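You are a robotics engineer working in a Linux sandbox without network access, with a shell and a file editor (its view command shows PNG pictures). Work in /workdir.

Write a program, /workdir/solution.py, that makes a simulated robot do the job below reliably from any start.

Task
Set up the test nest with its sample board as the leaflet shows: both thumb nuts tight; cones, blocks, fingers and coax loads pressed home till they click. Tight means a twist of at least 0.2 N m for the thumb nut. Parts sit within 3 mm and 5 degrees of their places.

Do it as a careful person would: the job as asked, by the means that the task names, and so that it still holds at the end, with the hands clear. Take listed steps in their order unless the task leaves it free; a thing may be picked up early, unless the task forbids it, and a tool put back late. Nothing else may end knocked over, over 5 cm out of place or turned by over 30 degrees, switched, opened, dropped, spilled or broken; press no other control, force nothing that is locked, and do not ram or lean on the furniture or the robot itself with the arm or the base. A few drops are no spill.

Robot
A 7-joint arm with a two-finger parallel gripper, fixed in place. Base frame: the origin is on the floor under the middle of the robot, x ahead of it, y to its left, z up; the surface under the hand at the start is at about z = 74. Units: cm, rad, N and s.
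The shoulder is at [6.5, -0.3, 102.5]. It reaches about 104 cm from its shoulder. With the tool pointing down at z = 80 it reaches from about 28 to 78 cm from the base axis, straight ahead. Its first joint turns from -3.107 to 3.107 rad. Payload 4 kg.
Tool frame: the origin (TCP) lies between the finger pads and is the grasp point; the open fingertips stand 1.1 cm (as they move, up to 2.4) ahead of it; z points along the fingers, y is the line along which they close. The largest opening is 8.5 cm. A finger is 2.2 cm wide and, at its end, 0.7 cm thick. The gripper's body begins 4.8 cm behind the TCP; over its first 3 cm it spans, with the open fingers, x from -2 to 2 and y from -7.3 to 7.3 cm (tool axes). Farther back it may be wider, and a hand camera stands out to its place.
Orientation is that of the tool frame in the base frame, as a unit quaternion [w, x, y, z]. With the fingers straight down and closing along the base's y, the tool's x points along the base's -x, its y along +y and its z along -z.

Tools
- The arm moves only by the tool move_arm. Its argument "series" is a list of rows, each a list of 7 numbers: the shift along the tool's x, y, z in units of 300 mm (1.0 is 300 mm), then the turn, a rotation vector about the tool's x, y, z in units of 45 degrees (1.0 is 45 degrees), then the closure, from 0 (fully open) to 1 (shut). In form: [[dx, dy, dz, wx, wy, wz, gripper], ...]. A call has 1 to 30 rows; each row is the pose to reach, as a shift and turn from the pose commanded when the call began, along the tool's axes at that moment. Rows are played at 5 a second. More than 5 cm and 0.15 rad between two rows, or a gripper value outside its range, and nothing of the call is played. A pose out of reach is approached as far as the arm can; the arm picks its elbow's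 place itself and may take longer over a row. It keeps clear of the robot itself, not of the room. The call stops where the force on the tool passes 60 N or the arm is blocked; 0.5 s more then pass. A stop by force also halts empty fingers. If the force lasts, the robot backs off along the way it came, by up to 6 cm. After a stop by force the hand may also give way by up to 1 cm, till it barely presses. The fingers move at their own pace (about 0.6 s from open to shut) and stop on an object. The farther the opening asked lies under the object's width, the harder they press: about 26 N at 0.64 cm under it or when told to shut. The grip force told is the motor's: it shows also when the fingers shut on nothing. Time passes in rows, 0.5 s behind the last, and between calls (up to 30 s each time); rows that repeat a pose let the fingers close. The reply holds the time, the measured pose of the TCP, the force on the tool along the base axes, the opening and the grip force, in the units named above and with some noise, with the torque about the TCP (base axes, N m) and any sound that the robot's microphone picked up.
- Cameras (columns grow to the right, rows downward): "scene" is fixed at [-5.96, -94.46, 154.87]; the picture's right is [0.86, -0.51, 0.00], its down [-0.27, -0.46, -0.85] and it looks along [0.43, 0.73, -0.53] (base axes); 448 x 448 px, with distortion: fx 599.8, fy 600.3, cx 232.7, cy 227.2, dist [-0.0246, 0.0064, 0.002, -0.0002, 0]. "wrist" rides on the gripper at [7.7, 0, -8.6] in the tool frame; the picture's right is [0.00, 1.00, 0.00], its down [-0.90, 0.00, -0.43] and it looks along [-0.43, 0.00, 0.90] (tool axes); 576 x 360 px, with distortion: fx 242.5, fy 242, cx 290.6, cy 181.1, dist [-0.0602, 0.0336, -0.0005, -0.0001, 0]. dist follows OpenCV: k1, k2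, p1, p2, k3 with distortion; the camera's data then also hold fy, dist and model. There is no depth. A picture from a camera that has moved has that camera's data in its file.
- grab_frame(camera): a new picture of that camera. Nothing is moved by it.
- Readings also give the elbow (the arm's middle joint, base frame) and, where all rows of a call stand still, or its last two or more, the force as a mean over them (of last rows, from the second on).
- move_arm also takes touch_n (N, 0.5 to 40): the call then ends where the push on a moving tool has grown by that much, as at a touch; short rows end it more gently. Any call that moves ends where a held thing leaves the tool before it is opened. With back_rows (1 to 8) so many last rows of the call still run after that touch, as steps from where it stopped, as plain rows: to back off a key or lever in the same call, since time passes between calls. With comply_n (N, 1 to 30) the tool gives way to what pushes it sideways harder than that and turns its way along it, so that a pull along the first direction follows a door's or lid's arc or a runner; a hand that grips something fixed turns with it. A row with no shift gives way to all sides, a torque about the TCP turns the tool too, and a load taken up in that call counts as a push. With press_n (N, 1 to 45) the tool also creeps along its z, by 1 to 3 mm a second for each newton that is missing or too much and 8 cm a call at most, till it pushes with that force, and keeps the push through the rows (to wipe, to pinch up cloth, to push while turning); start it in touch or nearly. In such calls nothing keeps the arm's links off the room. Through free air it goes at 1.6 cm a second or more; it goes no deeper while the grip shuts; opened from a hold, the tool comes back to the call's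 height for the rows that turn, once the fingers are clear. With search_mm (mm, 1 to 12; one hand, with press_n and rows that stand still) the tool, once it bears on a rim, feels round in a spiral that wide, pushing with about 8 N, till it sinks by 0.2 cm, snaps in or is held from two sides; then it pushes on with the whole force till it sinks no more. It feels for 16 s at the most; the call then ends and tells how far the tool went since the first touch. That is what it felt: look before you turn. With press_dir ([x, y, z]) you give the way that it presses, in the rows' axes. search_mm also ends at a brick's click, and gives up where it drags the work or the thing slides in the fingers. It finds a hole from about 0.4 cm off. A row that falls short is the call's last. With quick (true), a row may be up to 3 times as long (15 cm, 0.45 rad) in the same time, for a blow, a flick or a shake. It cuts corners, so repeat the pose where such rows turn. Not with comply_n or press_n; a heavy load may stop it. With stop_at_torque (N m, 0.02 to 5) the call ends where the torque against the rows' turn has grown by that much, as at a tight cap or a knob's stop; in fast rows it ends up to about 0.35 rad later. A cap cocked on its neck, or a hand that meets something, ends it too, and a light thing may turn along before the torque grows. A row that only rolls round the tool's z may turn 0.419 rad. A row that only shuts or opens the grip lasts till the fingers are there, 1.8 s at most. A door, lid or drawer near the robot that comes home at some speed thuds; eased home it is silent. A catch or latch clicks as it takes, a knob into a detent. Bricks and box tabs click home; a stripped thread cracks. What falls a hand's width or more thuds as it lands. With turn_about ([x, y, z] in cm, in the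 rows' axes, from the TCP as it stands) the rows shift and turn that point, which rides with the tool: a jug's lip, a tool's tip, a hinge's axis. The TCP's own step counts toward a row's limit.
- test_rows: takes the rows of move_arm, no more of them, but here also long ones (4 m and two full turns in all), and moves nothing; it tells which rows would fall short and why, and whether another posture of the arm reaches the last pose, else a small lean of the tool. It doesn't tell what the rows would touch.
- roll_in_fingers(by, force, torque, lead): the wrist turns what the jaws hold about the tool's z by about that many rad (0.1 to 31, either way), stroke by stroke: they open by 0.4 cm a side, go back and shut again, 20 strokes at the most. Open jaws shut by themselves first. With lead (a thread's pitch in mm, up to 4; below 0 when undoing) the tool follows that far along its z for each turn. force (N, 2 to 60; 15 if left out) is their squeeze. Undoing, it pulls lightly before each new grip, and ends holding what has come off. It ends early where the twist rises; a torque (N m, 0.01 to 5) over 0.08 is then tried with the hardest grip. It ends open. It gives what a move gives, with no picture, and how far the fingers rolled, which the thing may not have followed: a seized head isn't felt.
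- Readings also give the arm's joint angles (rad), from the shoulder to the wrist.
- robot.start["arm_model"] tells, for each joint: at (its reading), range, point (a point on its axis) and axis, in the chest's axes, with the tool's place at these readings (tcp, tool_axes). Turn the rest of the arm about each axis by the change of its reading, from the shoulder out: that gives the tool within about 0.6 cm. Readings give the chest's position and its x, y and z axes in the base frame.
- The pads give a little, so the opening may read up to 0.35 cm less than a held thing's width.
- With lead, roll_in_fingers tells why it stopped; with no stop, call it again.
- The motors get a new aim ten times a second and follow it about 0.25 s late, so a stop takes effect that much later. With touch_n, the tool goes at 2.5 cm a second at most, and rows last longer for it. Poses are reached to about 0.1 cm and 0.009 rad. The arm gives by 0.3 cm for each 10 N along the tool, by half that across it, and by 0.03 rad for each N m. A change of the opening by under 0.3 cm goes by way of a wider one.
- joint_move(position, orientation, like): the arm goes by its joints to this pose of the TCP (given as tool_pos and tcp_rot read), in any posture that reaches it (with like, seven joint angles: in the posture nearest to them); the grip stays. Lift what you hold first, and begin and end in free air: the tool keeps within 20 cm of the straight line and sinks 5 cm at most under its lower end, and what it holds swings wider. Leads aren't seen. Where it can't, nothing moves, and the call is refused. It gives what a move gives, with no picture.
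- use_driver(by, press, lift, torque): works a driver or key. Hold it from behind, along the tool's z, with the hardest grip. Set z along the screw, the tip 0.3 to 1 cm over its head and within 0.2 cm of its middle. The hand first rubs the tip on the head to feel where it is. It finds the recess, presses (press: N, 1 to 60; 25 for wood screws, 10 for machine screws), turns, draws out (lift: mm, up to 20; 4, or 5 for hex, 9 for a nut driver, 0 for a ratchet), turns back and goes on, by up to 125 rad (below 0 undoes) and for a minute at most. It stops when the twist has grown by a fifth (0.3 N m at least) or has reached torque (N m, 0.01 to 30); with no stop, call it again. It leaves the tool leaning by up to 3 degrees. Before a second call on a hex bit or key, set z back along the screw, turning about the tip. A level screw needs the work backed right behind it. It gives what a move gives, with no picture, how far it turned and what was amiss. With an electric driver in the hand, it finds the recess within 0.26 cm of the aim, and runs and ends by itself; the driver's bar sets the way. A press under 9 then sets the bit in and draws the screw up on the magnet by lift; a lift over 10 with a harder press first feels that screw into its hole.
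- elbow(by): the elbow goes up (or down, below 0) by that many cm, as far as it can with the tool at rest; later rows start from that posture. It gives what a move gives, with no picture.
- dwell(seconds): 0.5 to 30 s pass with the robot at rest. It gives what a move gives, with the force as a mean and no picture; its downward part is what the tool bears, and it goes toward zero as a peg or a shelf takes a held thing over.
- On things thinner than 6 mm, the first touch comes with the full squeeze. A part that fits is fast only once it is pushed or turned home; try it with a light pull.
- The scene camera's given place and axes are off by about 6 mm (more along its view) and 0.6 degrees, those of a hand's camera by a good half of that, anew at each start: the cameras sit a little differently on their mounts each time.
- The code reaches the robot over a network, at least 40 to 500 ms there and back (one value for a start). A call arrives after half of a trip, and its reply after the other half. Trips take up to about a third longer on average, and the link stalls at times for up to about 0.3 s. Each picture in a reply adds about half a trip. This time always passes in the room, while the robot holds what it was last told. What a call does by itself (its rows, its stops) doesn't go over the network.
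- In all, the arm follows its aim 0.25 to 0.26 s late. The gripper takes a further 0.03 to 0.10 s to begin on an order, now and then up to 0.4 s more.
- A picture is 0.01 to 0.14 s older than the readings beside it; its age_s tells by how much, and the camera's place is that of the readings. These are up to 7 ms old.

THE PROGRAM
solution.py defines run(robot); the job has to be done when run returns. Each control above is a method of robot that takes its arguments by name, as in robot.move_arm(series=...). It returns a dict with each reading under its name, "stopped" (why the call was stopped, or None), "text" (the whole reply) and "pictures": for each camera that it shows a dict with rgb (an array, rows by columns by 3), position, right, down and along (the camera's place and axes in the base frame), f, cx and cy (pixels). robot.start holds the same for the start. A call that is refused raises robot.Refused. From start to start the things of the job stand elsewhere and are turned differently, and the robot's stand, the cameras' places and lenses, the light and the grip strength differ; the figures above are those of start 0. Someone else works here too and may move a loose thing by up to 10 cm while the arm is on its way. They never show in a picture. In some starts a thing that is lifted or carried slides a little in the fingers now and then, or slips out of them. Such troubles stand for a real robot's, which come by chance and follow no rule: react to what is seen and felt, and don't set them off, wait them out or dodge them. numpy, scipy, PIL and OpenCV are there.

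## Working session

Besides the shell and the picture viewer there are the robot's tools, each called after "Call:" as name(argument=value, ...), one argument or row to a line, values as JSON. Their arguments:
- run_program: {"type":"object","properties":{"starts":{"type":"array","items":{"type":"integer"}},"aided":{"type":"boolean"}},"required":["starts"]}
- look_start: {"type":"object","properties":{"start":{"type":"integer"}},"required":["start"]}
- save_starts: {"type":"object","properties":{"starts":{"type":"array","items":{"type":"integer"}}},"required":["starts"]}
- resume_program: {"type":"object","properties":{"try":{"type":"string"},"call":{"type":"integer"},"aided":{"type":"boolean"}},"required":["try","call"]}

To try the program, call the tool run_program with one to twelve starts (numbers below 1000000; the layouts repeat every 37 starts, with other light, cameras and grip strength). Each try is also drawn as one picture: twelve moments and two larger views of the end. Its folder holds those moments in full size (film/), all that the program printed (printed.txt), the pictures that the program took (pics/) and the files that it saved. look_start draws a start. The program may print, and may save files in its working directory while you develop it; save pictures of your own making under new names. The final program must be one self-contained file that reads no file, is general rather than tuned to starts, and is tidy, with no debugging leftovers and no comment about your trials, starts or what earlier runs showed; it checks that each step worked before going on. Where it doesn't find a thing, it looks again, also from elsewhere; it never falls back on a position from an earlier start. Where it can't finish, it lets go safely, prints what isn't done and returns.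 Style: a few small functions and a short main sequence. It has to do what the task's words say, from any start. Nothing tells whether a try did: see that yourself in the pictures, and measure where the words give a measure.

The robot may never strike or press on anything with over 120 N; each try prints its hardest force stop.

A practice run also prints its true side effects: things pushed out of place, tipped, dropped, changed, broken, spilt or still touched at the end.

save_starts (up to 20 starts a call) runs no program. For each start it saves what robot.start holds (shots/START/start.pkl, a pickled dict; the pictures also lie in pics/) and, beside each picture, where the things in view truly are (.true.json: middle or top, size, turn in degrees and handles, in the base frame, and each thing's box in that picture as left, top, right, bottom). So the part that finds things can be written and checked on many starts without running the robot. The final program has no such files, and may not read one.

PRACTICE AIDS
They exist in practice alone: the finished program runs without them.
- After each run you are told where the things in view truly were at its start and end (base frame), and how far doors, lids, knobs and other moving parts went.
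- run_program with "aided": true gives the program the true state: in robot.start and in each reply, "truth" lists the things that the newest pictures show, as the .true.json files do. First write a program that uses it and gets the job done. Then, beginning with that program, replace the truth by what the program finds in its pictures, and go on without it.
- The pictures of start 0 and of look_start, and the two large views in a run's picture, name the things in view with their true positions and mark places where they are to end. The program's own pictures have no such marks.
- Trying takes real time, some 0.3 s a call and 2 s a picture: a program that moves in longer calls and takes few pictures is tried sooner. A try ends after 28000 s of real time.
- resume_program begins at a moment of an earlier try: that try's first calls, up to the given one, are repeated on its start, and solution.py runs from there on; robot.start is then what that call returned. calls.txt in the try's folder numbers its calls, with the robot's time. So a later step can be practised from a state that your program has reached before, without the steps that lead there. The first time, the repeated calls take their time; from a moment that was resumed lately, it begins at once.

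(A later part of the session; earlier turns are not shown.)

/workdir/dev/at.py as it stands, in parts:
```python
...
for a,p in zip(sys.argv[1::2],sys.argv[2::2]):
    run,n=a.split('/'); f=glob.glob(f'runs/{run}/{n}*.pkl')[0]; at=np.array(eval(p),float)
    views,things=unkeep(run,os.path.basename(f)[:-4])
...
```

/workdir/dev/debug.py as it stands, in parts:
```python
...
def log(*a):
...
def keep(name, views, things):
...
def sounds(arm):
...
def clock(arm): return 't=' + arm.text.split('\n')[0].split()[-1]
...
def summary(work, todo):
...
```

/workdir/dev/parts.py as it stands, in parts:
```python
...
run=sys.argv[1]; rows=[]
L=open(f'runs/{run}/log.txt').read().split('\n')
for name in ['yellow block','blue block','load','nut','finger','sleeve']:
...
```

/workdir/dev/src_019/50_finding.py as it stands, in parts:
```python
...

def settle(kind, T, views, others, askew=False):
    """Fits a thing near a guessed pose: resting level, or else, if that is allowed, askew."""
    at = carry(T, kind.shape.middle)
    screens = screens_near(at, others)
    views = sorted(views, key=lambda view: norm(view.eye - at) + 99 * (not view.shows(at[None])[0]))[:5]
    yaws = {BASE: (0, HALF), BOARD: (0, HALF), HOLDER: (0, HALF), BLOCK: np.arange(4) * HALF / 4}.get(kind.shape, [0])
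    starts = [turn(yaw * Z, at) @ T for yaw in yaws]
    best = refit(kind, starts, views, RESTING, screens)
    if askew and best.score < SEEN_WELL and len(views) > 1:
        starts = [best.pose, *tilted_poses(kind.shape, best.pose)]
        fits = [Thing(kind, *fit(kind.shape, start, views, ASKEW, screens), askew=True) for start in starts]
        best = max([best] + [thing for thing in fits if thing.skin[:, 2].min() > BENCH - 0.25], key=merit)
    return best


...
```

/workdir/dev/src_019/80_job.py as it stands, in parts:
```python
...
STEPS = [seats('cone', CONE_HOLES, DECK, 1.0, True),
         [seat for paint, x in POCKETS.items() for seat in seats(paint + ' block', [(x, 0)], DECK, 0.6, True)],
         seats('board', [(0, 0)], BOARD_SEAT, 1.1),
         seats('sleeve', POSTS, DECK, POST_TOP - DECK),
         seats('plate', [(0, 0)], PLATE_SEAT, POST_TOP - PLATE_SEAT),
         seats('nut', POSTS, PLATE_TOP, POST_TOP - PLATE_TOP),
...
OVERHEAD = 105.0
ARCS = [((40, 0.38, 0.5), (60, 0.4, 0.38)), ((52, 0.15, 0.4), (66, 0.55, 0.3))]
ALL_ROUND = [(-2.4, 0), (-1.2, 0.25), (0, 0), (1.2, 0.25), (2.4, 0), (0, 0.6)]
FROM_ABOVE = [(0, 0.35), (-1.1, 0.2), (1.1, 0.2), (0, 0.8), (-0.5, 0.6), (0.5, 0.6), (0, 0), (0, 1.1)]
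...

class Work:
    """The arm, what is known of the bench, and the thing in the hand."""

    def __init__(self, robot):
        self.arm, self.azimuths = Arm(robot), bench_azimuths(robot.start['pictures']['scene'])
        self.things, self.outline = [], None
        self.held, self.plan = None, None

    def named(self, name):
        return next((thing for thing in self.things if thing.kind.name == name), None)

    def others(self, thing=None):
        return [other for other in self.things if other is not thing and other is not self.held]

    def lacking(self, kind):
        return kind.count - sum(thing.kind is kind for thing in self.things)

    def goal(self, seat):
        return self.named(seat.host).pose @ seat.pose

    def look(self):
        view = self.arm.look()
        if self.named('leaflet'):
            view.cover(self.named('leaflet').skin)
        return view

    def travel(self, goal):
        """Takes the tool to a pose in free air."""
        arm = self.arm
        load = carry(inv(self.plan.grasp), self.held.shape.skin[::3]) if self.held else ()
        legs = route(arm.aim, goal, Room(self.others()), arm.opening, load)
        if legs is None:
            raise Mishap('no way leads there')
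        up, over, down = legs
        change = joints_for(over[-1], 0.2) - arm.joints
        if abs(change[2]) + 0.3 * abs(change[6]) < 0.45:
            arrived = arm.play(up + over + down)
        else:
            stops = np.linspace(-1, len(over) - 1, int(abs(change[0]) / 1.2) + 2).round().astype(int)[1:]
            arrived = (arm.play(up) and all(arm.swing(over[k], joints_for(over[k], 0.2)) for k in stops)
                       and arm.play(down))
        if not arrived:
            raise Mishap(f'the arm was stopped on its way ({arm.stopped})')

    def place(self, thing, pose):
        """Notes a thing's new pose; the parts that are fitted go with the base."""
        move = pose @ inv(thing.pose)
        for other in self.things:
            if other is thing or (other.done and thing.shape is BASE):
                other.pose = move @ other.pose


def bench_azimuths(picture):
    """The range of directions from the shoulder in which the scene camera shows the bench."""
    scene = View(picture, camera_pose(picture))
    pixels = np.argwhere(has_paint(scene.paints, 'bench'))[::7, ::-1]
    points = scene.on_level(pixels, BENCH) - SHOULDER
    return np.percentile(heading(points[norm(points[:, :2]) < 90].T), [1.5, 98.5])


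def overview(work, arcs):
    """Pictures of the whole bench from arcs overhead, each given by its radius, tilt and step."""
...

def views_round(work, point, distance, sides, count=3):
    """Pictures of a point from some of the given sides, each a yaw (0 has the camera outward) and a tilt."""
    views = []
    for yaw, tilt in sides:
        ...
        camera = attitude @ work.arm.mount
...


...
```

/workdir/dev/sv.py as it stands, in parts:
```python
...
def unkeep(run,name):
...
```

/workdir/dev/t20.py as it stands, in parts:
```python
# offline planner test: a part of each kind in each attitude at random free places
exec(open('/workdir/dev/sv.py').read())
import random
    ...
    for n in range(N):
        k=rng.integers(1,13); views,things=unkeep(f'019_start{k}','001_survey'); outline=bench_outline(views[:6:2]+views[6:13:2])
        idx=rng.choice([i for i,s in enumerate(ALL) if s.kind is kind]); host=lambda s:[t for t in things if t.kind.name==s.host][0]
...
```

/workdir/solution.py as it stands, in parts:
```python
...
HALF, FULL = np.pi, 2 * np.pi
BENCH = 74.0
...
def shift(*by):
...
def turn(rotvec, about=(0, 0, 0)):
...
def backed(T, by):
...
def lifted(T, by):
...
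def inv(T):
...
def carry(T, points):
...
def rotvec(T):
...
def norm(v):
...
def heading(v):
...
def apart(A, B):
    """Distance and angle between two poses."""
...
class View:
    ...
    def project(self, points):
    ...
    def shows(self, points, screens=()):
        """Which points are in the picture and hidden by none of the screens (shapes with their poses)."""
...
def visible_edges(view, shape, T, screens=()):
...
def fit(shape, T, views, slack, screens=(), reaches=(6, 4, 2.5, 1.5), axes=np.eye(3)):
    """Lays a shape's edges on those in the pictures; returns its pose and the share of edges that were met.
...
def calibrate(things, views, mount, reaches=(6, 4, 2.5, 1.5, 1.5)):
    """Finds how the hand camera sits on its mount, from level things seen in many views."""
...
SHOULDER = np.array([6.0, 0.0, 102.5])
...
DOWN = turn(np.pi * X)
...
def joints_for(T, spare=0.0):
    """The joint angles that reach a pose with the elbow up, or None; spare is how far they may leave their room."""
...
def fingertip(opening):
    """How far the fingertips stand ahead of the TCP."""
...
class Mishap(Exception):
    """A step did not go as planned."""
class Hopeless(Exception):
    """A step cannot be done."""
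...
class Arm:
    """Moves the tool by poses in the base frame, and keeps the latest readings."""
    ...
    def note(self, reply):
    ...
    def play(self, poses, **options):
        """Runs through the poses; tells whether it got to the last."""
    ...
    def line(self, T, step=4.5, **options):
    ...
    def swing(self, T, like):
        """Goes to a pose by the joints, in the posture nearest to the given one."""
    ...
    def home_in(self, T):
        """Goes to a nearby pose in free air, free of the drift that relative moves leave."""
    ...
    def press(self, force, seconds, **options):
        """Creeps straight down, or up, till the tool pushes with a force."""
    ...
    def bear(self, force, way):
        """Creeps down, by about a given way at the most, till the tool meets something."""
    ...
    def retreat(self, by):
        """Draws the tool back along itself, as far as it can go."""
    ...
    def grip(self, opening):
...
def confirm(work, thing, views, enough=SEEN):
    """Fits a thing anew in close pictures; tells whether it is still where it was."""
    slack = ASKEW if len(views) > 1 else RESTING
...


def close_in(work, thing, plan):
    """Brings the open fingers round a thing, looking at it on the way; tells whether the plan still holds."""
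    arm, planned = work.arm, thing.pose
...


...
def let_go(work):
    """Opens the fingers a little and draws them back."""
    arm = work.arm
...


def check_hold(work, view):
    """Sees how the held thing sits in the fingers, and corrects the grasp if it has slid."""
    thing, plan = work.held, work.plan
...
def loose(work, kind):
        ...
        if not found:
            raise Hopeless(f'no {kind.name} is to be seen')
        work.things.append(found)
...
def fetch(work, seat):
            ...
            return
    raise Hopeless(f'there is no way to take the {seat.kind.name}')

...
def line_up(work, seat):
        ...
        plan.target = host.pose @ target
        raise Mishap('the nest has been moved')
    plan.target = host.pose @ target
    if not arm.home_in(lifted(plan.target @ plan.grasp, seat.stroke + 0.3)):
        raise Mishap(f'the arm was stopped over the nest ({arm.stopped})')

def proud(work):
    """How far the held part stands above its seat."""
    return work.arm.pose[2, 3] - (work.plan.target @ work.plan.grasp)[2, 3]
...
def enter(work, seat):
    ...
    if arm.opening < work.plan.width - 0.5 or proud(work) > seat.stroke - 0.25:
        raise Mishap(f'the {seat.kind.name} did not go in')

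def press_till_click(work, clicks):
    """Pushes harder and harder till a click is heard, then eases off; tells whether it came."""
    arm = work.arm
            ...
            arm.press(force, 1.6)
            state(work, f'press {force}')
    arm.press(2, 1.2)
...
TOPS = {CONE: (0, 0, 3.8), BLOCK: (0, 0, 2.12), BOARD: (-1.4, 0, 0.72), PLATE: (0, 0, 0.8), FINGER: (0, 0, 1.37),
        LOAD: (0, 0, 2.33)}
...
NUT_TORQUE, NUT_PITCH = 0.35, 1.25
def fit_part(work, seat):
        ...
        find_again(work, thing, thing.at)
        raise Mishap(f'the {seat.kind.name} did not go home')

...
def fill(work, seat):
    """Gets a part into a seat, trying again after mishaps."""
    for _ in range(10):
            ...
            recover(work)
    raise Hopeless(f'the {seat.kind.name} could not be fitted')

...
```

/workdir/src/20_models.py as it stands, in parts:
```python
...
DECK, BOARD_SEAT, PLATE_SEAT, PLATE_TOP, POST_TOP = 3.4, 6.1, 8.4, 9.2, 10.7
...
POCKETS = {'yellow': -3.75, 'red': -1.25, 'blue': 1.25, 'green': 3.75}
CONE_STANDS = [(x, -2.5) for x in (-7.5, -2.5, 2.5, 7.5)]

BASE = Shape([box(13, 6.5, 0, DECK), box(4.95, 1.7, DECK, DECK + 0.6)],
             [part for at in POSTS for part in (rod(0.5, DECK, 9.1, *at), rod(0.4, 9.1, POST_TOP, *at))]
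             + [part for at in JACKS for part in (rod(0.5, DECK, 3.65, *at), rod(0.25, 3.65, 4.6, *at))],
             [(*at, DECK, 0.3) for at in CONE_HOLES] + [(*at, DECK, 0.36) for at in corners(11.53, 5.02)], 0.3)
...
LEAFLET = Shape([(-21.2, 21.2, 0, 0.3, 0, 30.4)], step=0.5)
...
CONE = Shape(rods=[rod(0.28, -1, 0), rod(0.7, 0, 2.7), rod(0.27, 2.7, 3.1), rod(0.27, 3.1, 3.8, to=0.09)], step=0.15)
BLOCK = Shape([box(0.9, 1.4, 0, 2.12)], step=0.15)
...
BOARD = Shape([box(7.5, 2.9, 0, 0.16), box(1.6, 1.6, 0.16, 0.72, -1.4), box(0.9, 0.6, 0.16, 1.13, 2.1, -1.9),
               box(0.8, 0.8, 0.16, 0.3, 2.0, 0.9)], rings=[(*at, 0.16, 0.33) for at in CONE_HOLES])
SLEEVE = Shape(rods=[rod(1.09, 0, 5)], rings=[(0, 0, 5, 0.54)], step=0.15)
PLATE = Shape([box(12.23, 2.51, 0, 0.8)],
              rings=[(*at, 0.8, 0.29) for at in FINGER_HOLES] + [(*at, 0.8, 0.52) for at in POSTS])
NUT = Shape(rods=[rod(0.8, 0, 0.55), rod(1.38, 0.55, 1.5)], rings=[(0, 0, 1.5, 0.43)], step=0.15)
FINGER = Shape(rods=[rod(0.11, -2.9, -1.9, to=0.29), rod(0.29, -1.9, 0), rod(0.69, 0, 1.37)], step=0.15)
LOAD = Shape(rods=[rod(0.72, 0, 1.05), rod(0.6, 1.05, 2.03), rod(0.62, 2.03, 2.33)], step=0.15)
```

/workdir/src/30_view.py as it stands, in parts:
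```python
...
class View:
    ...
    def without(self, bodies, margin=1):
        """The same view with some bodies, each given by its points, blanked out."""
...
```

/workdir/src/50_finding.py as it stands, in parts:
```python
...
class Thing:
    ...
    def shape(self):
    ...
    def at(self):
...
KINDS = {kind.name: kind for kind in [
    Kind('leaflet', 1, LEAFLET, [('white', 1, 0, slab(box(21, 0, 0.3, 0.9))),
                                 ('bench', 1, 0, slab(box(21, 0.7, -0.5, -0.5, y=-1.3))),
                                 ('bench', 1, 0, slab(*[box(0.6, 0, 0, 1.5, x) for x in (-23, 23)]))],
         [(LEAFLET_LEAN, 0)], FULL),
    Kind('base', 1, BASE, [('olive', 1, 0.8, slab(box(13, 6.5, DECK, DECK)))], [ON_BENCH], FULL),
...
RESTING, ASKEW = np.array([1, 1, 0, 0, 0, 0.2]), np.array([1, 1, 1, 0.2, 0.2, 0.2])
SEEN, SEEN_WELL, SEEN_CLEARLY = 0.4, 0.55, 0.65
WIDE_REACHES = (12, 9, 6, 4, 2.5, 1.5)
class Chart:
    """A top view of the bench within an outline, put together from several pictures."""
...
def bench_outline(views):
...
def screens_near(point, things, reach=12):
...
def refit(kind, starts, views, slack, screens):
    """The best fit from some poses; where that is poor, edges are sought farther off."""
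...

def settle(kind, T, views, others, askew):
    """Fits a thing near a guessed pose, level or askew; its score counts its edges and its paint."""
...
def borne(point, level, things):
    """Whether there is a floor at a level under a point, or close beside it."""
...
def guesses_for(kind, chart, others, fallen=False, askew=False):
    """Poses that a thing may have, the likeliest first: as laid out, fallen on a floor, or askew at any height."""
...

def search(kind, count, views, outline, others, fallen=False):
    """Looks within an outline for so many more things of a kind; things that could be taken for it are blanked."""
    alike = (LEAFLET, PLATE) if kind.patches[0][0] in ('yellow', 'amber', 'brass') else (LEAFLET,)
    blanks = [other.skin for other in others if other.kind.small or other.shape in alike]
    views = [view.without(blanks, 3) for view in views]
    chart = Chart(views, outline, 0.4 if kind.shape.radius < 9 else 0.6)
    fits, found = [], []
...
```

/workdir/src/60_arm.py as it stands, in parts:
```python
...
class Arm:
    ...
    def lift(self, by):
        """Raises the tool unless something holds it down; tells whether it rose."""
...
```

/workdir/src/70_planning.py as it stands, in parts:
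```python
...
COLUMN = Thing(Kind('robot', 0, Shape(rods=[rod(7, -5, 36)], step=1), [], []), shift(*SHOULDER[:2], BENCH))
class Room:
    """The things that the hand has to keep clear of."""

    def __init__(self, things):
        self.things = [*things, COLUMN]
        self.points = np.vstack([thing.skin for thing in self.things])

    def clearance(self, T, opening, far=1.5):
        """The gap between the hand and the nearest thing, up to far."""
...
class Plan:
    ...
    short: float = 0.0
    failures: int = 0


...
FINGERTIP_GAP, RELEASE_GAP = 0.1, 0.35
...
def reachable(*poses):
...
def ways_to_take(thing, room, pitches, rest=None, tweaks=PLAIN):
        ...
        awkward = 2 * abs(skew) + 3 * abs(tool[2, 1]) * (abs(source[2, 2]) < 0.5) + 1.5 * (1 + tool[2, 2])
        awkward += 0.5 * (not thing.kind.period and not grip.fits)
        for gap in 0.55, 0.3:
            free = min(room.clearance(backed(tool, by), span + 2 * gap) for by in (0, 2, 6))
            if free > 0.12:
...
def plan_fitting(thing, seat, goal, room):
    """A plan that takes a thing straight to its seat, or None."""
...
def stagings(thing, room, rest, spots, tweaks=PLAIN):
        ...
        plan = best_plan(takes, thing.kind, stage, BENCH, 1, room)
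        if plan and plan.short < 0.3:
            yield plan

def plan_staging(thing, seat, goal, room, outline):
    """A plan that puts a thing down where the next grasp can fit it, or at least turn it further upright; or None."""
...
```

```bash
cd /workdir; python3 - <<'E'
def sub(f,a,b,n=1):
    s=open(f).read(); assert s.count(a)>=1,(f,a); open(f,'w').write(s.replace(a,b) if n==0 else s.replace(a,b,n))
f='src/70_planning.py'
sub(f,'''    """The things that the hand has to keep clear of."""

    def __init__(self, things):
        self.things = [*things, COLUMN]
''','''    """The things that the hand has to keep clear of, and the tool poses in which a grasp has come to nothing."""

    def __init__(self, things, tried=()):
        self.things, self.tried = [*things, COLUMN], tried
''')
sub(f,'''        awkward += 0.5 * (not thing.kind.period and not grip.fits)
''','''        awkward += 0.5 * (not thing.kind.period and not grip.fits)
        awkward += sum(np.less(apart(tool, T), (0.6, 0.5)).all() for T in room.tried)
''')
f='src/50_finding.py'
sub(f,'''    """Looks within an outline for so many more things of a kind; things that could be taken for it are blanked."""
    alike = (LEAFLET, PLATE) if kind.patches[0][0] in ('yellow', 'amber', 'brass') else (LEAFLET,)
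    blanks = [other.skin for other in others if other.kind.small or other.shape in alike]
    views = [view.without(blanks, 3) for view in views]
''','''    """Looks within an outline for so many more things of a kind."""
    views = [unexplained(view, kind, others) for view in views]
''')
sub(f,'''def search(kind''','''def unexplained(view, kind, others):
    """A view without the known things that could be taken for a kind; what lies on the plate still shows."""
    view = view.without([other.skin for other in others if other.kind.small or other.shape is LEAFLET], 3)
    for plate in others if kind.patches[0][0] in ('yellow', 'amber', 'brass') else ():
        if plate.shape is PLATE:
            face = view.clear > view.without([plate.skin]).clear
            plain = cv2.morphologyEx(view.tones, cv2.MORPH_GRADIENT, np.ones((5, 5))).max(2) < 22
            view.paints = np.where(face & plain, 1, view.paints)
            edges = carry(plate.pose, visible_edges(view, PLATE, plate.pose)[0])
            view = view.without(edges[:, None] + [-0.05 * Z, 0.05 * Z], 4)
    return view


def search(kind''')
f='src/20_models.py'
sub(f,"CONE_STANDS =","THREAD_PITCH_MM, NUT_TORQUE = 1.25, 0.35\nCONE_STANDS =")
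open(f,'a').write('''TOPS = {CONE: (0, 0, 3.8), BLOCK: (0, 0, 2.6), BOARD: (-1.4, 0, 0.72), PLATE: (0, 0, 0.8), NUT: (0, 0, 1.5),
        FINGER: (0, 0, 1.37), LOAD: (0, 0, 2.33)}
''')

f='src/80_job.py'
s=open(f).read()
a=s.index('class Work'); b=s.index('def bench_azimuths')
s=s[:a]+'''class Work:
    """The arm, what is known of the bench, and the thing in the hand."""

    def __init__(self, robot):
        self.arm, self.azimuths = Arm(robot), bench_azimuths(robot.start['pictures']['scene'])
        self.things, self.outline, self.tried = [], None, []
        self.held, self.plan = None, None

    def named(self, name):
        return next((thing for thing in self.things if thing.kind.name == name), None)

    def others(self, thing=None):
        return [other for other in self.things if other is not thing and other is not self.held]

    def room(self, thing=None):
        return Room(self.others(thing), self.tried)

    def lacking(self, kind):
        return kind.count - sum(thing.kind is kind for thing in self.things)

    def goal(self, seat):
        return self.named(seat.host).pose @ seat.pose

    def load(self):
        """The points of the held thing in the tool frame."""
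        return carry(inv(self.plan.grasp), self.held.shape.skin) if self.held else np.zeros((0, 3))

    def look(self):
        view = self.arm.look()
        return view.without([carry(view.tool, self.load())], 3)

    def route(self, goal):
        return route(self.arm.aim, goal, self.room(), self.arm.opening, self.load()[::3])

    def travel(self, goal):
        """Takes the tool to a pose in free air."""
        arm, legs = self.arm, self.route(goal)
        if legs is None:
            raise Mishap('no way leads there')
        up, over, down = legs
        change = joints_for(over[-1], 1) - arm.joints
        if abs(change[2]) + 0.3 * abs(change[6]) < 0.45:
            arrived = arm.play(up + over + down)
        else:
            stops = np.linspace(-1, len(over) - 1, int(abs(change[0]) / 1.2) + 2).round().astype(int)[1:]
            arrived = (arm.play(up) and all(arm.swing(over[k], joints_for(over[k], 1)) for k in stops)
                       and arm.play(down))
        if not arrived:
            raise Mishap(f'the arm was stopped on its way ({arm.stopped})')

    def place(self, thing, pose):
        """Notes a thing's new pose; the parts that are fitted go with the base."""
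        move = pose @ inv(thing.pose)
        for other in self.things:
            if other is thing or (other.done and thing.shape is BASE):
                other.pose = move @ other.pose


'''+s[b:]
a=s.index('def views_round')
s=s[:a]+'''def views_round(work, point, distance, sides=FROM_ABOVE, count=3):
    """Pictures of a point from some of the given sides, each a yaw (0 has the camera outward) and a tilt."""
    views, room = [], work.room()
    for yaw, tilt in sides:
        attitude = turn((heading(point - SHOULDER) + yaw) * Z) @ turn(-tilt * Y) @ DOWN
        camera = attitude @ work.arm.mount
        poses = (shift(point - (distance + more) * camera[:3, 2] - camera[:3, 3]) @ attitude for more in (0, 4, 8))
        pose = next((T for T in poses if reachable(T) and room.clearance(T, work.arm.opening, 5) > 4), None)
        if len(views) < count and pose is not None and work.route(pose):
            work.travel(pose)
            views.append(work.look())
    return views


def find_nest(work, views):
    """Finds the nest's base and the leaflet, and sets the hand camera right by the base."""
    arm, kind = work.arm, KINDS['base']
    guesses = guesses_for(kind, Chart(views, work.outline, 0.6), [])
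    fits = [settle(kind, T, views, []) for T in guesses[:2]]
    if fits:
        base = max(fits, key=merit)
        arm.mount = calibrate([base], views, arm.mount)
        work.things = [base for base in [settle(kind, base.pose, views, [])] if base.score > SEEN]
    if work.things:
        work.things += search(KINDS['leaflet'], 1, views, work.outline, work.things)
        views += views_round(work, work.things[0].at, 27, ALL_ROUND, 6)
        arm.mount = calibrate(work.things[:1], views, arm.mount)


def survey(work):
    """Finds the things on the bench, from a second set of places if the first does not show them all."""
    views = []
    for arcs in ARCS:
        views += overview(work, arcs)
        work.outline = bench_outline(views)
        if not work.things:
            find_nest(work, views)
        for kind in filter(work.lacking, KINDS.values()) if work.things else ():
            work.things += search(kind, work.lacking(kind), views, work.outline, work.things)
        log('survey', len(views), work.arm.mount[:3, 3], min((round(t.score, 2), t.kind.name) for t in work.things), [k.name for k in KINDS.values() if work.lacking(k)], time.process_time())
        keep('survey', views, work.things)
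        if not any(map(work.lacking, KINDS.values())):
            return
    if not work.things:
        raise Hopeless('the nest is not to be seen')


def seek(work, kind, near, others):
    """Looks for a thing round a place, then all over the bench, and makes sure from close by; gives it, or None."""
    views, guess = [], None
    for arcs in [None] * (near is not None) + ARCS:
        views += overview(work, arcs) if arcs else views_round(work, near, 32)
        for _ in range(3 * bool(views)):
            found = search(kind, 1, views, work.outline, others, fallen=True)
            log('  seek', kind.name, len(views), [(t.score, t.at, t.pose[2, 2], t.askew) for t in found], time.process_time(), truth(kind))
            keep('seek', views, work.things + found)
            if not found:
                break
            if guess and norm(found[0].at - guess.at) < 3:
                return found[0]
            guess = found[0]
            views += views_round(work, guess.at, 21 + guess.shape.radius / 2, FROM_ABOVE[1:])
    return None


def find_part(work, thing):
    """Looks for a part that is not where it was; it is struck off till it is found."""
    work.things.remove(thing)
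    found = seek(work, thing.kind, np.r_[thing.at[:2], BENCH], work.others())
    work.things += [found] if found else []


def follow_nest(work):
    """Looks for the nest after it has been moved."""
    base = work.named('base')
    found = seek(work, base.kind, base.at, [other for other in work.others(base) if not other.done])
    if not found:
        raise Hopeless('the nest is not to be seen')
    work.place(base, found.pose)
'''
open(f,'w').write(s)
sub('src/50_finding.py',"def settle(kind, T, views, others, askew):","def settle(kind, T, views, others, askew=False):")
E
cat > src/85_handling.py <<'E'


# ---------------------------------------------------------------- taking a part and putting it down

def confirm(work, thing, views, enough=SEEN):
    """Fits a thing anew in close pictures; tells whether it is still where it was."""
    slack = ASKEW if len(views) > 1 else RESTING
    found = refit(thing.kind, [thing.pose], views, slack, screens_near(thing.at, work.others(thing)))
    log('  see', thing.kind.name, len(views), found.score, found.at - thing.at, apart(found.pose, thing.pose)[1] * 57.3)
    keep('see', views, work.things)
    if found.score > SEEN and not (thing.done and thing.shape is SLEEVE):
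        work.place(thing, found.pose)
    return found.score > enough


def close_in(work, thing, plan):
    """Brings the open fingers round a thing, looking at it on the way; tells whether the plan still holds."""
    arm, planned = work.arm, thing.pose
    hold = inv(planned) @ plan.source @ plan.grasp
    arm.grip(plan.opening + 2)
    views = views_round(work, thing.at, 22, FROM_ABOVE[1:], 2) if thing.askew or thing.shape is BOARD else []
    work.tried.append(planned @ hold)
    work.travel(backed(planned @ hold, 6))
    there = confirm(work, thing, [work.look(), *views])
    if there and np.greater(apart(planned @ hold, thing.pose @ hold), (0.8, 0.15)).any():
        return False
    if there:
        arm.grip(plan.opening)
        arm.home_in(backed(thing.pose @ hold, 4.5))
        there = arm.line(backed(thing.pose @ hold, 0.4), 0.5, touch_n=4) and confirm(work, thing, [work.look()], 0.15)
    if not there:
        log('  note not there', arm.stopped)
        arm.line(backed(planned @ hold, 6), 1.0)
        find_part(work, thing)
        return False
    arm.home_in(thing.pose @ hold)
    plan.source = thing.pose @ inv(planned) @ plan.source
    return True


def take(work, thing, plan):
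    """Grips a thing and lifts it; tells whether it is in the hand."""
    arm = work.arm
    if not close_in(work, thing, plan):
        return False
    arm.grip(0)
    plan.grasp = plan.grasp @ shift((inv(plan.source @ plan.grasp) @ arm.pose)[:3, 3] * (1, 0, 1))
    work.held, work.plan = thing, plan
    log('  gripped', arm.opening, plan.width, (inv(plan.source @ plan.grasp) @ arm.pose)[:3, 3], arm.force)
    if abs(arm.opening - plan.width) < 0.4 and arm.lift(2):
        return True
    log('  note not lifted', arm.stopped, arm.force)
    let_go(work)
    thing.askew = True
    return False


def let_go(work):
    """Opens the fingers a little and draws them back."""
    arm = work.arm
    work.held.pose = arm.pose @ inv(work.plan.grasp)
    arm.grip(max(work.plan.width, arm.opening) + 2 * RELEASE_GAP)
    work.held = None
    arm.retreat(3)


def check_hold(work):
    """Sees how the held thing sits in the fingers, and corrects the grasp if it has slid."""
    thing, plan = work.held, work.plan
    if work.arm.opening < 0.4:
        raise Mishap(f'the {thing.kind.name} has slipped out')
    view = work.arm.look()
    expected = view.tool @ inv(plan.grasp)
    seen, score = fit(thing.shape, expected, [view], IN_FINGERS, axes=view.tool[:3, :3])
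    slide = norm(view.project(carry(seen, thing.shape.skin)) - view.project(carry(expected, thing.shape.skin))).max()
    log('  hold', score, slide, (carry(seen, thing.shape.middle) - carry(expected, thing.shape.middle)) @ view.tool[:3, :3], rotvec(seen @ inv(expected)) @ view.tool[:3, :3] * 57.3, work.arm.opening)
    keep('hold', [view], [Thing(thing.kind, expected), Thing(thing.kind, seen)])
    if slide > 3 and score > 0.3:
        plan.grasp = inv(seen) @ view.tool


def put_down(work, target, stroke):
    """Lowers the held thing over a stroke till it is borne, and lets go."""
    arm, thing = work.arm, work.held
    work.travel(lifted(target @ work.plan.grasp, stroke + 1.5))
    check_hold(work)
    arm.home_in(lifted(target @ work.plan.grasp, stroke))
    arm.bear(4, stroke + 0.5)
    log('  put', arm.pose[:3, 3] - (target @ work.plan.grasp)[:3, 3], arm.force)
    let_go(work)
    thing.pose, thing.askew = target, False


def put_back(work):
    """Puts the held thing down where it was taken from."""
    put_down(work, work.plan.source, 3.3)


def loose(work, kind):
    """The parts of a kind that are still to be fitted, only those on the nest if any lie there."""
    if not any(thing.kind is kind and not thing.done for thing in work.things):
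        found = seek(work, kind, None, work.others())
        if not found:
            raise Hopeless(f'no {kind.name} is to be seen')
        work.things.append(found)
    things = [thing for thing in work.things if thing.kind is kind and not thing.done]
    return [thing for thing in things if borne(thing.at, DECK, [work.named('base')])] or things


def fetch(work, seat):
    """Takes a part for a seat, or else moves one to where it can be taken; tells whether one is in the hand."""
    goal, things = work.goal(seat), loose(work, seat.kind)
    direct = [(thing, plan) for thing in things if (plan := plan_fitting(thing, seat, goal, work.room(thing)))]
    if direct:
        thing, plan = min(direct, key=lambda pair: pair[1].cost)
        log(seat.kind.name, 'direct', plan.cost, plan.short, 'pitch', np.degrees(np.arccos(-plan.grasp[2, 2])), clock(work.arm), time.process_time())
        return take(work, thing, plan)
    for thing in things:
        plan = plan_staging(thing, seat, goal, work.room(thing), work.outline)
        if plan:
            log(seat.kind.name, 'staging', plan.cost, plan.short, 'up', plan.source[2, 2], plan.target[2, 2], clock(work.arm), time.process_time())
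            if take(work, thing, plan):
                put_down(work, plan.target, plan.short + 1)
            return False
    raise Hopeless(f'there is no way to take the {seat.kind.name}')


# ---------------------------------------------------------------- fitting a part

def line_up(work, seat):
    """Holds the part just over its seat, after a fresh look at both."""
    arm, plan, host = work.arm, work.plan, work.named(seat.host)
    target = inv(host.pose) @ plan.target
    hover = lifted(plan.target @ plan.grasp, seat.stroke + 1.5)
    views = views_round(work, host.at, 22, count=1) if hover[2, 0] < -0.3 else []
    there = bool(views) and confirm(work, host, views)
    work.travel(hover)
    check_hold(work)
    if not (there or confirm(work, host, [work.look()])):
        follow_nest(work)
        plan.target = host.pose @ target
        raise Mishap('the nest has been moved')
    plan.target = host.pose @ target
    if not arm.home_in(lifted(plan.target @ plan.grasp, seat.stroke + 0.3)):
        raise Mishap(f'the arm was stopped over the nest ({arm.stopped})')


def proud(work):
    """How far the held part stands above its seat."""
    return work.arm.pose[2, 3] - (work.plan.target @ work.plan.grasp)[2, 3]


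def enter(work, seat):
    """Lowers the part into its seat with a light push, feeling for the way in if it bears on a rim."""
    arm = work.arm
    arm.bear(5, seat.stroke + 0.8)
    state(work, 'bear')
    if proud(work) > min(seat.stroke - 0.25, 3):
        arm.press(8, 1.6, search_mm=5)
        state(work, 'search')
    if arm.opening < work.plan.width - 0.5 or proud(work) > seat.stroke - 0.25:
        raise Mishap(f'the {seat.kind.name} did not go in')


def press_till_click(work, clicks, forces):
    """Pushes harder and harder till a click is heard, then eases off; tells whether it came."""
    arm = work.arm
    for force in forces:
        if arm.clicks == clicks:
            arm.press(force, 1.6)
            state(work, f'press {force}')
    arm.press(2, 1.2)
    return arm.clicks > clicks


def push_on_top(work, thing, seat, clicks):
    """Pushes on a part with the shut fingertips; tells whether it clicks, or else sits as low as it should."""
    arm = work.arm
    top, along = carry(thing.pose, TOPS[thing.shape]) + fingertip(0) * Z, heading(work.named('base').pose[:, 0])
    poses = [shift(top) @ turn((along + k * HALF / 2) * Z) @ DOWN for k in range(4)]
    poses = [T for T in poses if reachable(T, lifted(T, 3)) and work.room(thing).clearance(T, 0) > -0.05]
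    if not poses:
        return False
    T = min(poses, key=lambda T: abs(joints_for(T)[6] - arm.joints[6]))
    arm.grip(0)
    work.travel(lifted(T, 3))
    arm.home_in(lifted(T, 2))
    arm.bear(5, 2.5)
    home = press_till_click(work, clicks, (20, 32, 44)) if seat.clicks else abs(arm.pose[2, 3] - T[2, 3]) < 0.2
    log('  top', arm.pose[:3, 3] - T[:3, 3], arm.force, home)
    arm.retreat(3)
    return home


def tighten(work):
    """Runs the held nut down its post; tells whether it has taken the full twist."""
    arm = work.arm
    for _ in range(6):
        arm.note(arm.robot.roll_in_fingers(by=31, force=20, torque=NUT_TORQUE, lead=THREAD_PITCH_MM))
        arm.aim = arm.pose
        state(work, 'roll')
        if arm.stopped:
            return 'torque asked' in arm.stopped
    return False


def fit_part(work, seat):
    """Fits the held part into its seat, and makes sure that it is home."""
    thing, plan, clicks = work.held, work.plan, work.arm.clicks
    line_up(work, seat)
    enter(work, seat)
    if seat.clicks:
        home = plan.grasp[2, 2] < -0.95 and plan.short == 0 and press_till_click(work, clicks, (20,))
    else:
        home = tighten(work) if thing.shape is NUT else abs(proud(work)) < 0.2
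    let_go(work)
    thing.pose, thing.askew, thing.done = plan.target, False, True
    if thing.shape is SLEEVE:
        thing.done = confirm(work, thing, [work.look()], 0.2)
    elif thing.shape is NUT:
        thing.done = home and push_on_top(work, thing, seat, clicks)
    else:
        thing.done = home or push_on_top(work, thing, seat, clicks)
    if not thing.done:
        thing.askew = True
        raise Mishap(f'the {seat.kind.name} did not go home')


def recover(work):
    """Draws the hand clear after a mishap; looks for a part that has slipped out, puts back one that will not go in."""
    arm, thing = work.arm, work.held
    arm.aim = arm.pose
    if not thing:
        arm.retreat(3 * (arm.pose[2, 3] < BENCH + 18))
        return
    arm.grip(0)
    if arm.opening < 0.4:
        let_go(work)
        find_part(work, thing)
        return
    work.plan.failures += 1
    arm.lift(2)
    if work.plan.failures > 2 or work.plan.staging:
        put_back(work)


def fill(work, seat):
    """Gets a part into a seat, trying again after mishaps."""
    work.tried, troubled = [], False
    for _ in range(16):
        try:
            if troubled:
                recover(work)
                troubled = False
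            if work.held or fetch(work, seat):
                return fit_part(work, seat)
        except (Mishap, work.arm.robot.Refused) as mishap:
            log('MISHAP', mishap, clock(work.arm), work.arm.pose[:3, 3], work.arm.opening)
            keep('mishap', [work.arm.look()], work.things)
            troubled = True
    raise Hopeless(f'the {seat.kind.name} could not be fitted')


def stand_clear(work):
    """Puts back what is still held, and raises the hand well over the bench."""
    arm = work.arm
    arm.aim = arm.pose
    try:
        if work.held:
            put_back(work)
    except (Mishap, arm.robot.Refused):
        arm.bear(4, arm.pose[2, 3] - BENCH)
        let_go(work)
    arm.line(lifted(arm.aim, max(0, OVERHEAD - arm.aim[2, 3])), 2.0)
E
cat > src/90_main.py <<'E'


# ---------------------------------------------------------------- the job

def run(robot):
    work, todo = Work(robot), list(itertools.chain(*STEPS))
    try:
        survey(work)
        while todo:
            fill(work, todo[0])
            todo.pop(0)
        print('The test nest is set up.')
    except (Hopeless, Mishap, robot.Refused) as trouble:
        log('Hopeless', trouble)
        print(f'Stopped, since {trouble}. Not fitted:', ', '.join(seat.kind.name for seat in todo))
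    stand_clear(work)
    summary(work, todo)
E
python3 - <<'E'
def sub(f,a,b,n=1):
    s=open(f).read(); assert s.count(a)>=1,(f,a); open(f,'w').write(s.replace(a,b) if n==0 else s.replace(a,b,n))
sub('/workdir/src/50_finding.py',"SEEN, SEEN_WELL, SEEN_CLEARLY =","IN_FINGERS = np.array([0.3, 0.05, 0.3, 0.01, 0.1, 0.01])\nSEEN, SEEN_WELL, SEEN_CLEARLY =")
sub('/workdir/src/70_planning.py',"    failures: int = 0\n","    staging: bool = False\n    failures: int = 0\n")
sub('/workdir/src/70_planning.py',"        if plan and plan.short < 0.3:\n            yield plan","        if plan and plan.short < 0.3:\n            yield replace(plan, staging=True)")
E
cat >> dev/debug.py <<'E'
def state(work, label):
    arm = work.arm
    log('  ' + label, arm.pose[:3, 3] - (work.plan.target @ work.plan.grasp)[:3, 3], arm.force, arm.opening, sounds(arm))
_TRUTH = []
def truth(kind):
    word = kind.name.split()[-1]
    return 'TRUE', [(t['centre'], t.get('tilt')) for t in _TRUTH if word in t['name']]
_init = Arm.__init__
def _init2(self, robot):
    grab = robot.grab_frame
    class R:
        def __getattr__(s, n): return getattr(robot, n)
        def grab_frame(s, **k):
            r = grab(**k); new = r.get('truth') or []
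            new = new['things'] if isinstance(new, dict) else new
            names = {t['name'] for t in new}
            _TRUTH[:] = new + [t for t in _TRUTH if t['name'] not in names]
            return r
    _init(self, R())
Arm.__init__ = _init2
E
cat > dev/inject.py <<'E'

# dev only: opens the fingers on the way, to practise the recovery
_rng = np.random.default_rng()
_dropped = {}
_travel = Work.travel
def _travel2(self, goal):
    arm, thing = self.arm, self.held
    name = thing.kind.name if thing else None
    over = thing is not None and not self.plan.staging and norm((goal[:3, 3] - self.plan.target[:3, 3])[:2]) < 5
    if over and _dropped.get(name, 0) < 1 and _rng.uniform() < P_DROP.get(name.split()[-1], 0):
        legs = self.route(goal)
        if legs and abs((joints_for(legs[1][-1], 1) - arm.joints)[6]) < 2.5:
            _dropped[name] = _dropped.get(name, 0) + 1
            poses = (legs[0] + legs[1] + legs[2])[:26]
            k = int(_rng.integers(0, len(poses))); poses = (poses + poses[-1:] * 3)[:k + 4]
            moves = [inv(arm.aim) @ T for T in poses]
            rows = [[*map(float, np.r_[D[:3, 3] / 30, rotvec(D) / (np.pi / 4)]), arm.closure if i < k else 0.3] for i, D in enumerate(moves)]
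            arm.note(arm.robot.move_arm(series=rows)); arm.aim = arm.pose
            log('DROP', name, poses[k][:3, 3], k, len(poses))
            raise Mishap('dropped')
    return _travel(self, goal)
Work.travel = _travel2
P_DROP = dict(cone=0.35, block=0.5, board=0.6, sleeve=0.4, plate=0.6, nut=0.45, finger=0.3, load=0.5)
E
cat src/90_main.py dev/inject.py > dev/run_i.py; dev/build.sh dev/run_i.py; python3 -m pyflakes solution.py 2>/dev/null | head; (python3 dev/t14.py 019_start{2,4} > v/o1 2>&1 & python3 dev/t14.py 019_start{7,9} > v/o2 2>&1; wait); cat v/o1 v/o2
```

```text
1706 solution.py
019_start2 39 [] [(0.48, 'leaflet'), (0.53, 'holder'), (0.61, 'tray')] late [] odd [('finger', array([45.02, 25.3 , 76.55]), np.float64(0.78))]
019_start4 26 [] [(0.5, 'tray'), (0.52, 'leaflet'), (0.53, 'holder')] late [] odd []
019_start7 48 [] [(0.52, 'holder'), (0.56, 'load'), (0.56, 'tray')] late [] odd []
019_start9 33 [] [(0.53, 'leaflet'), (0.54, 'holder'), (0.55, 'tray')] late [] odd []
```

```bash
cd /workdir; cat > dev/t22.py <<'E'
# offline seek: args run/NNN kind [keep-last]
exec(open('/workdir/dev/sv.py').read())
for a in sys.argv[1:]:
    a,name=a.split(':'); name=name.replace('_',' '); run,n=a.split('/')
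    views,things=unkeep(run,os.path.basename(glob.glob(f'runs/{run}/{n}*.pkl')[0])[:-4])
    outline=bench_outline(unkeep(run,'001_survey')[0]); kind=KINDS[name]
    L=open(f'runs/{run}/log.txt').read().split('\n'); i=[j for j,l in enumerate(L) if l.startswith(f'  [{n}')][0]
    had='[]' not in L[i-1].split('TRUE')[0]; old=things[-1] if had else None
    others=things[:-1] if had else things
    if run.startswith('019'):
        if sum(t.kind is kind for t in others)==kind.count:
            c=[t for t in others if t.kind is kind and not t.done]
            sc=[settle(kind,t.pose,views,[o for o in others if o is not t]).score+ (not any(v.shows(t.at[None])[0] for v in views)) for t in c]; others.remove(c[int(np.argmin(sc))])
    t0=time.time(); found=search(kind,1,views,outline,others,True)
    print(a,name,len(views),'old',old and (old.at,old.pose[2,2].round(2)),'new',[(round(float(t.score),2),t.at,float(t.pose[2,2].round(2)),t.askew) for t in found],round(time.time()-t0),'s', L[i-1].split('TRUE')[1] if 'TRUE' in L[i-1] else '',flush=True)
E
(python3 dev/t22.py 019_start2/086:finger 019_start5/025:yellow_block 019_start6/079:nut 019_start8/058:nut 019_start3/049:sleeve > v/o1 2>&1 & python3 dev/t22.py 019_start9/011:cone 019_start10/019:yellow_block 019_start3/082:finger 019_start4/100:finger 019_start6/075:nut > v/o2 2>&1; wait); cat v/o1 v/o2
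```

```text
019_start2/086 finger 16 old (array([55.98, 11.11, 79.54]), np.float64(-1.0)) new [(0.66, array([45.09, 25.04, 76.63]), 1.0, False)] 8 s 
019_start5/025 yellow block 13 old (array([60.01, 27.11, 75.06]), np.float64(-1.0)) new [(0.77, array([60.01, 27.11, 75.06]), 1.0, False)] 9 s 
019_start6/079 nut 14 old (array([56.48, 17.09, 81.68]), np.float64(-0.0)) new [(0.49, array([46.5 , 16.31, 84.28]), 0.9, True)] 64 s 
019_start8/058 nut 3 old (array([31.54, 24.12, 75.38]), np.float64(-0.0)) new [] 46 s 
019_start3/049 sleeve 13 old (array([60.17, 20.4 , 76.5 ]), np.float64(1.0)) new [(0.78, array([60.17, 20.4 , 76.5 ]), 1.0, False)] 6 s 
019_start9/011 cone 2 old (array([46.68, -0.61, 74.7 ]), np.float64(0.0)) new [(0.7, array([ 32.92, -20.15,  78.1 ]), 0.0, False)] 3 s 
019_start10/019 yellow block 3 old (array([40.71, 18.98, 75.06]), np.float64(-1.0)) new [(0.69, array([40.71, 18.98, 75.06]), 1.0, False)] 7 s 
019_start3/082 finger 3 old (array([52.71, 22.28, 74.69]), np.float64(-0.0)) new [(0.81, array([52.71, 22.28, 74.69]), -0.0, False)] 3 s 
019_start4/100 finger 13 old (array([51.69, 10.87, 74.69]), np.float64(-0.0)) new [(0.72, array([51.69, 10.87, 74.69]), -0.0, False)] 6 s 
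019_start6/075 nut 3 old (array([74.05, 14.22, 74.75]), np.float64(1.0)) new [] 45 s 
```

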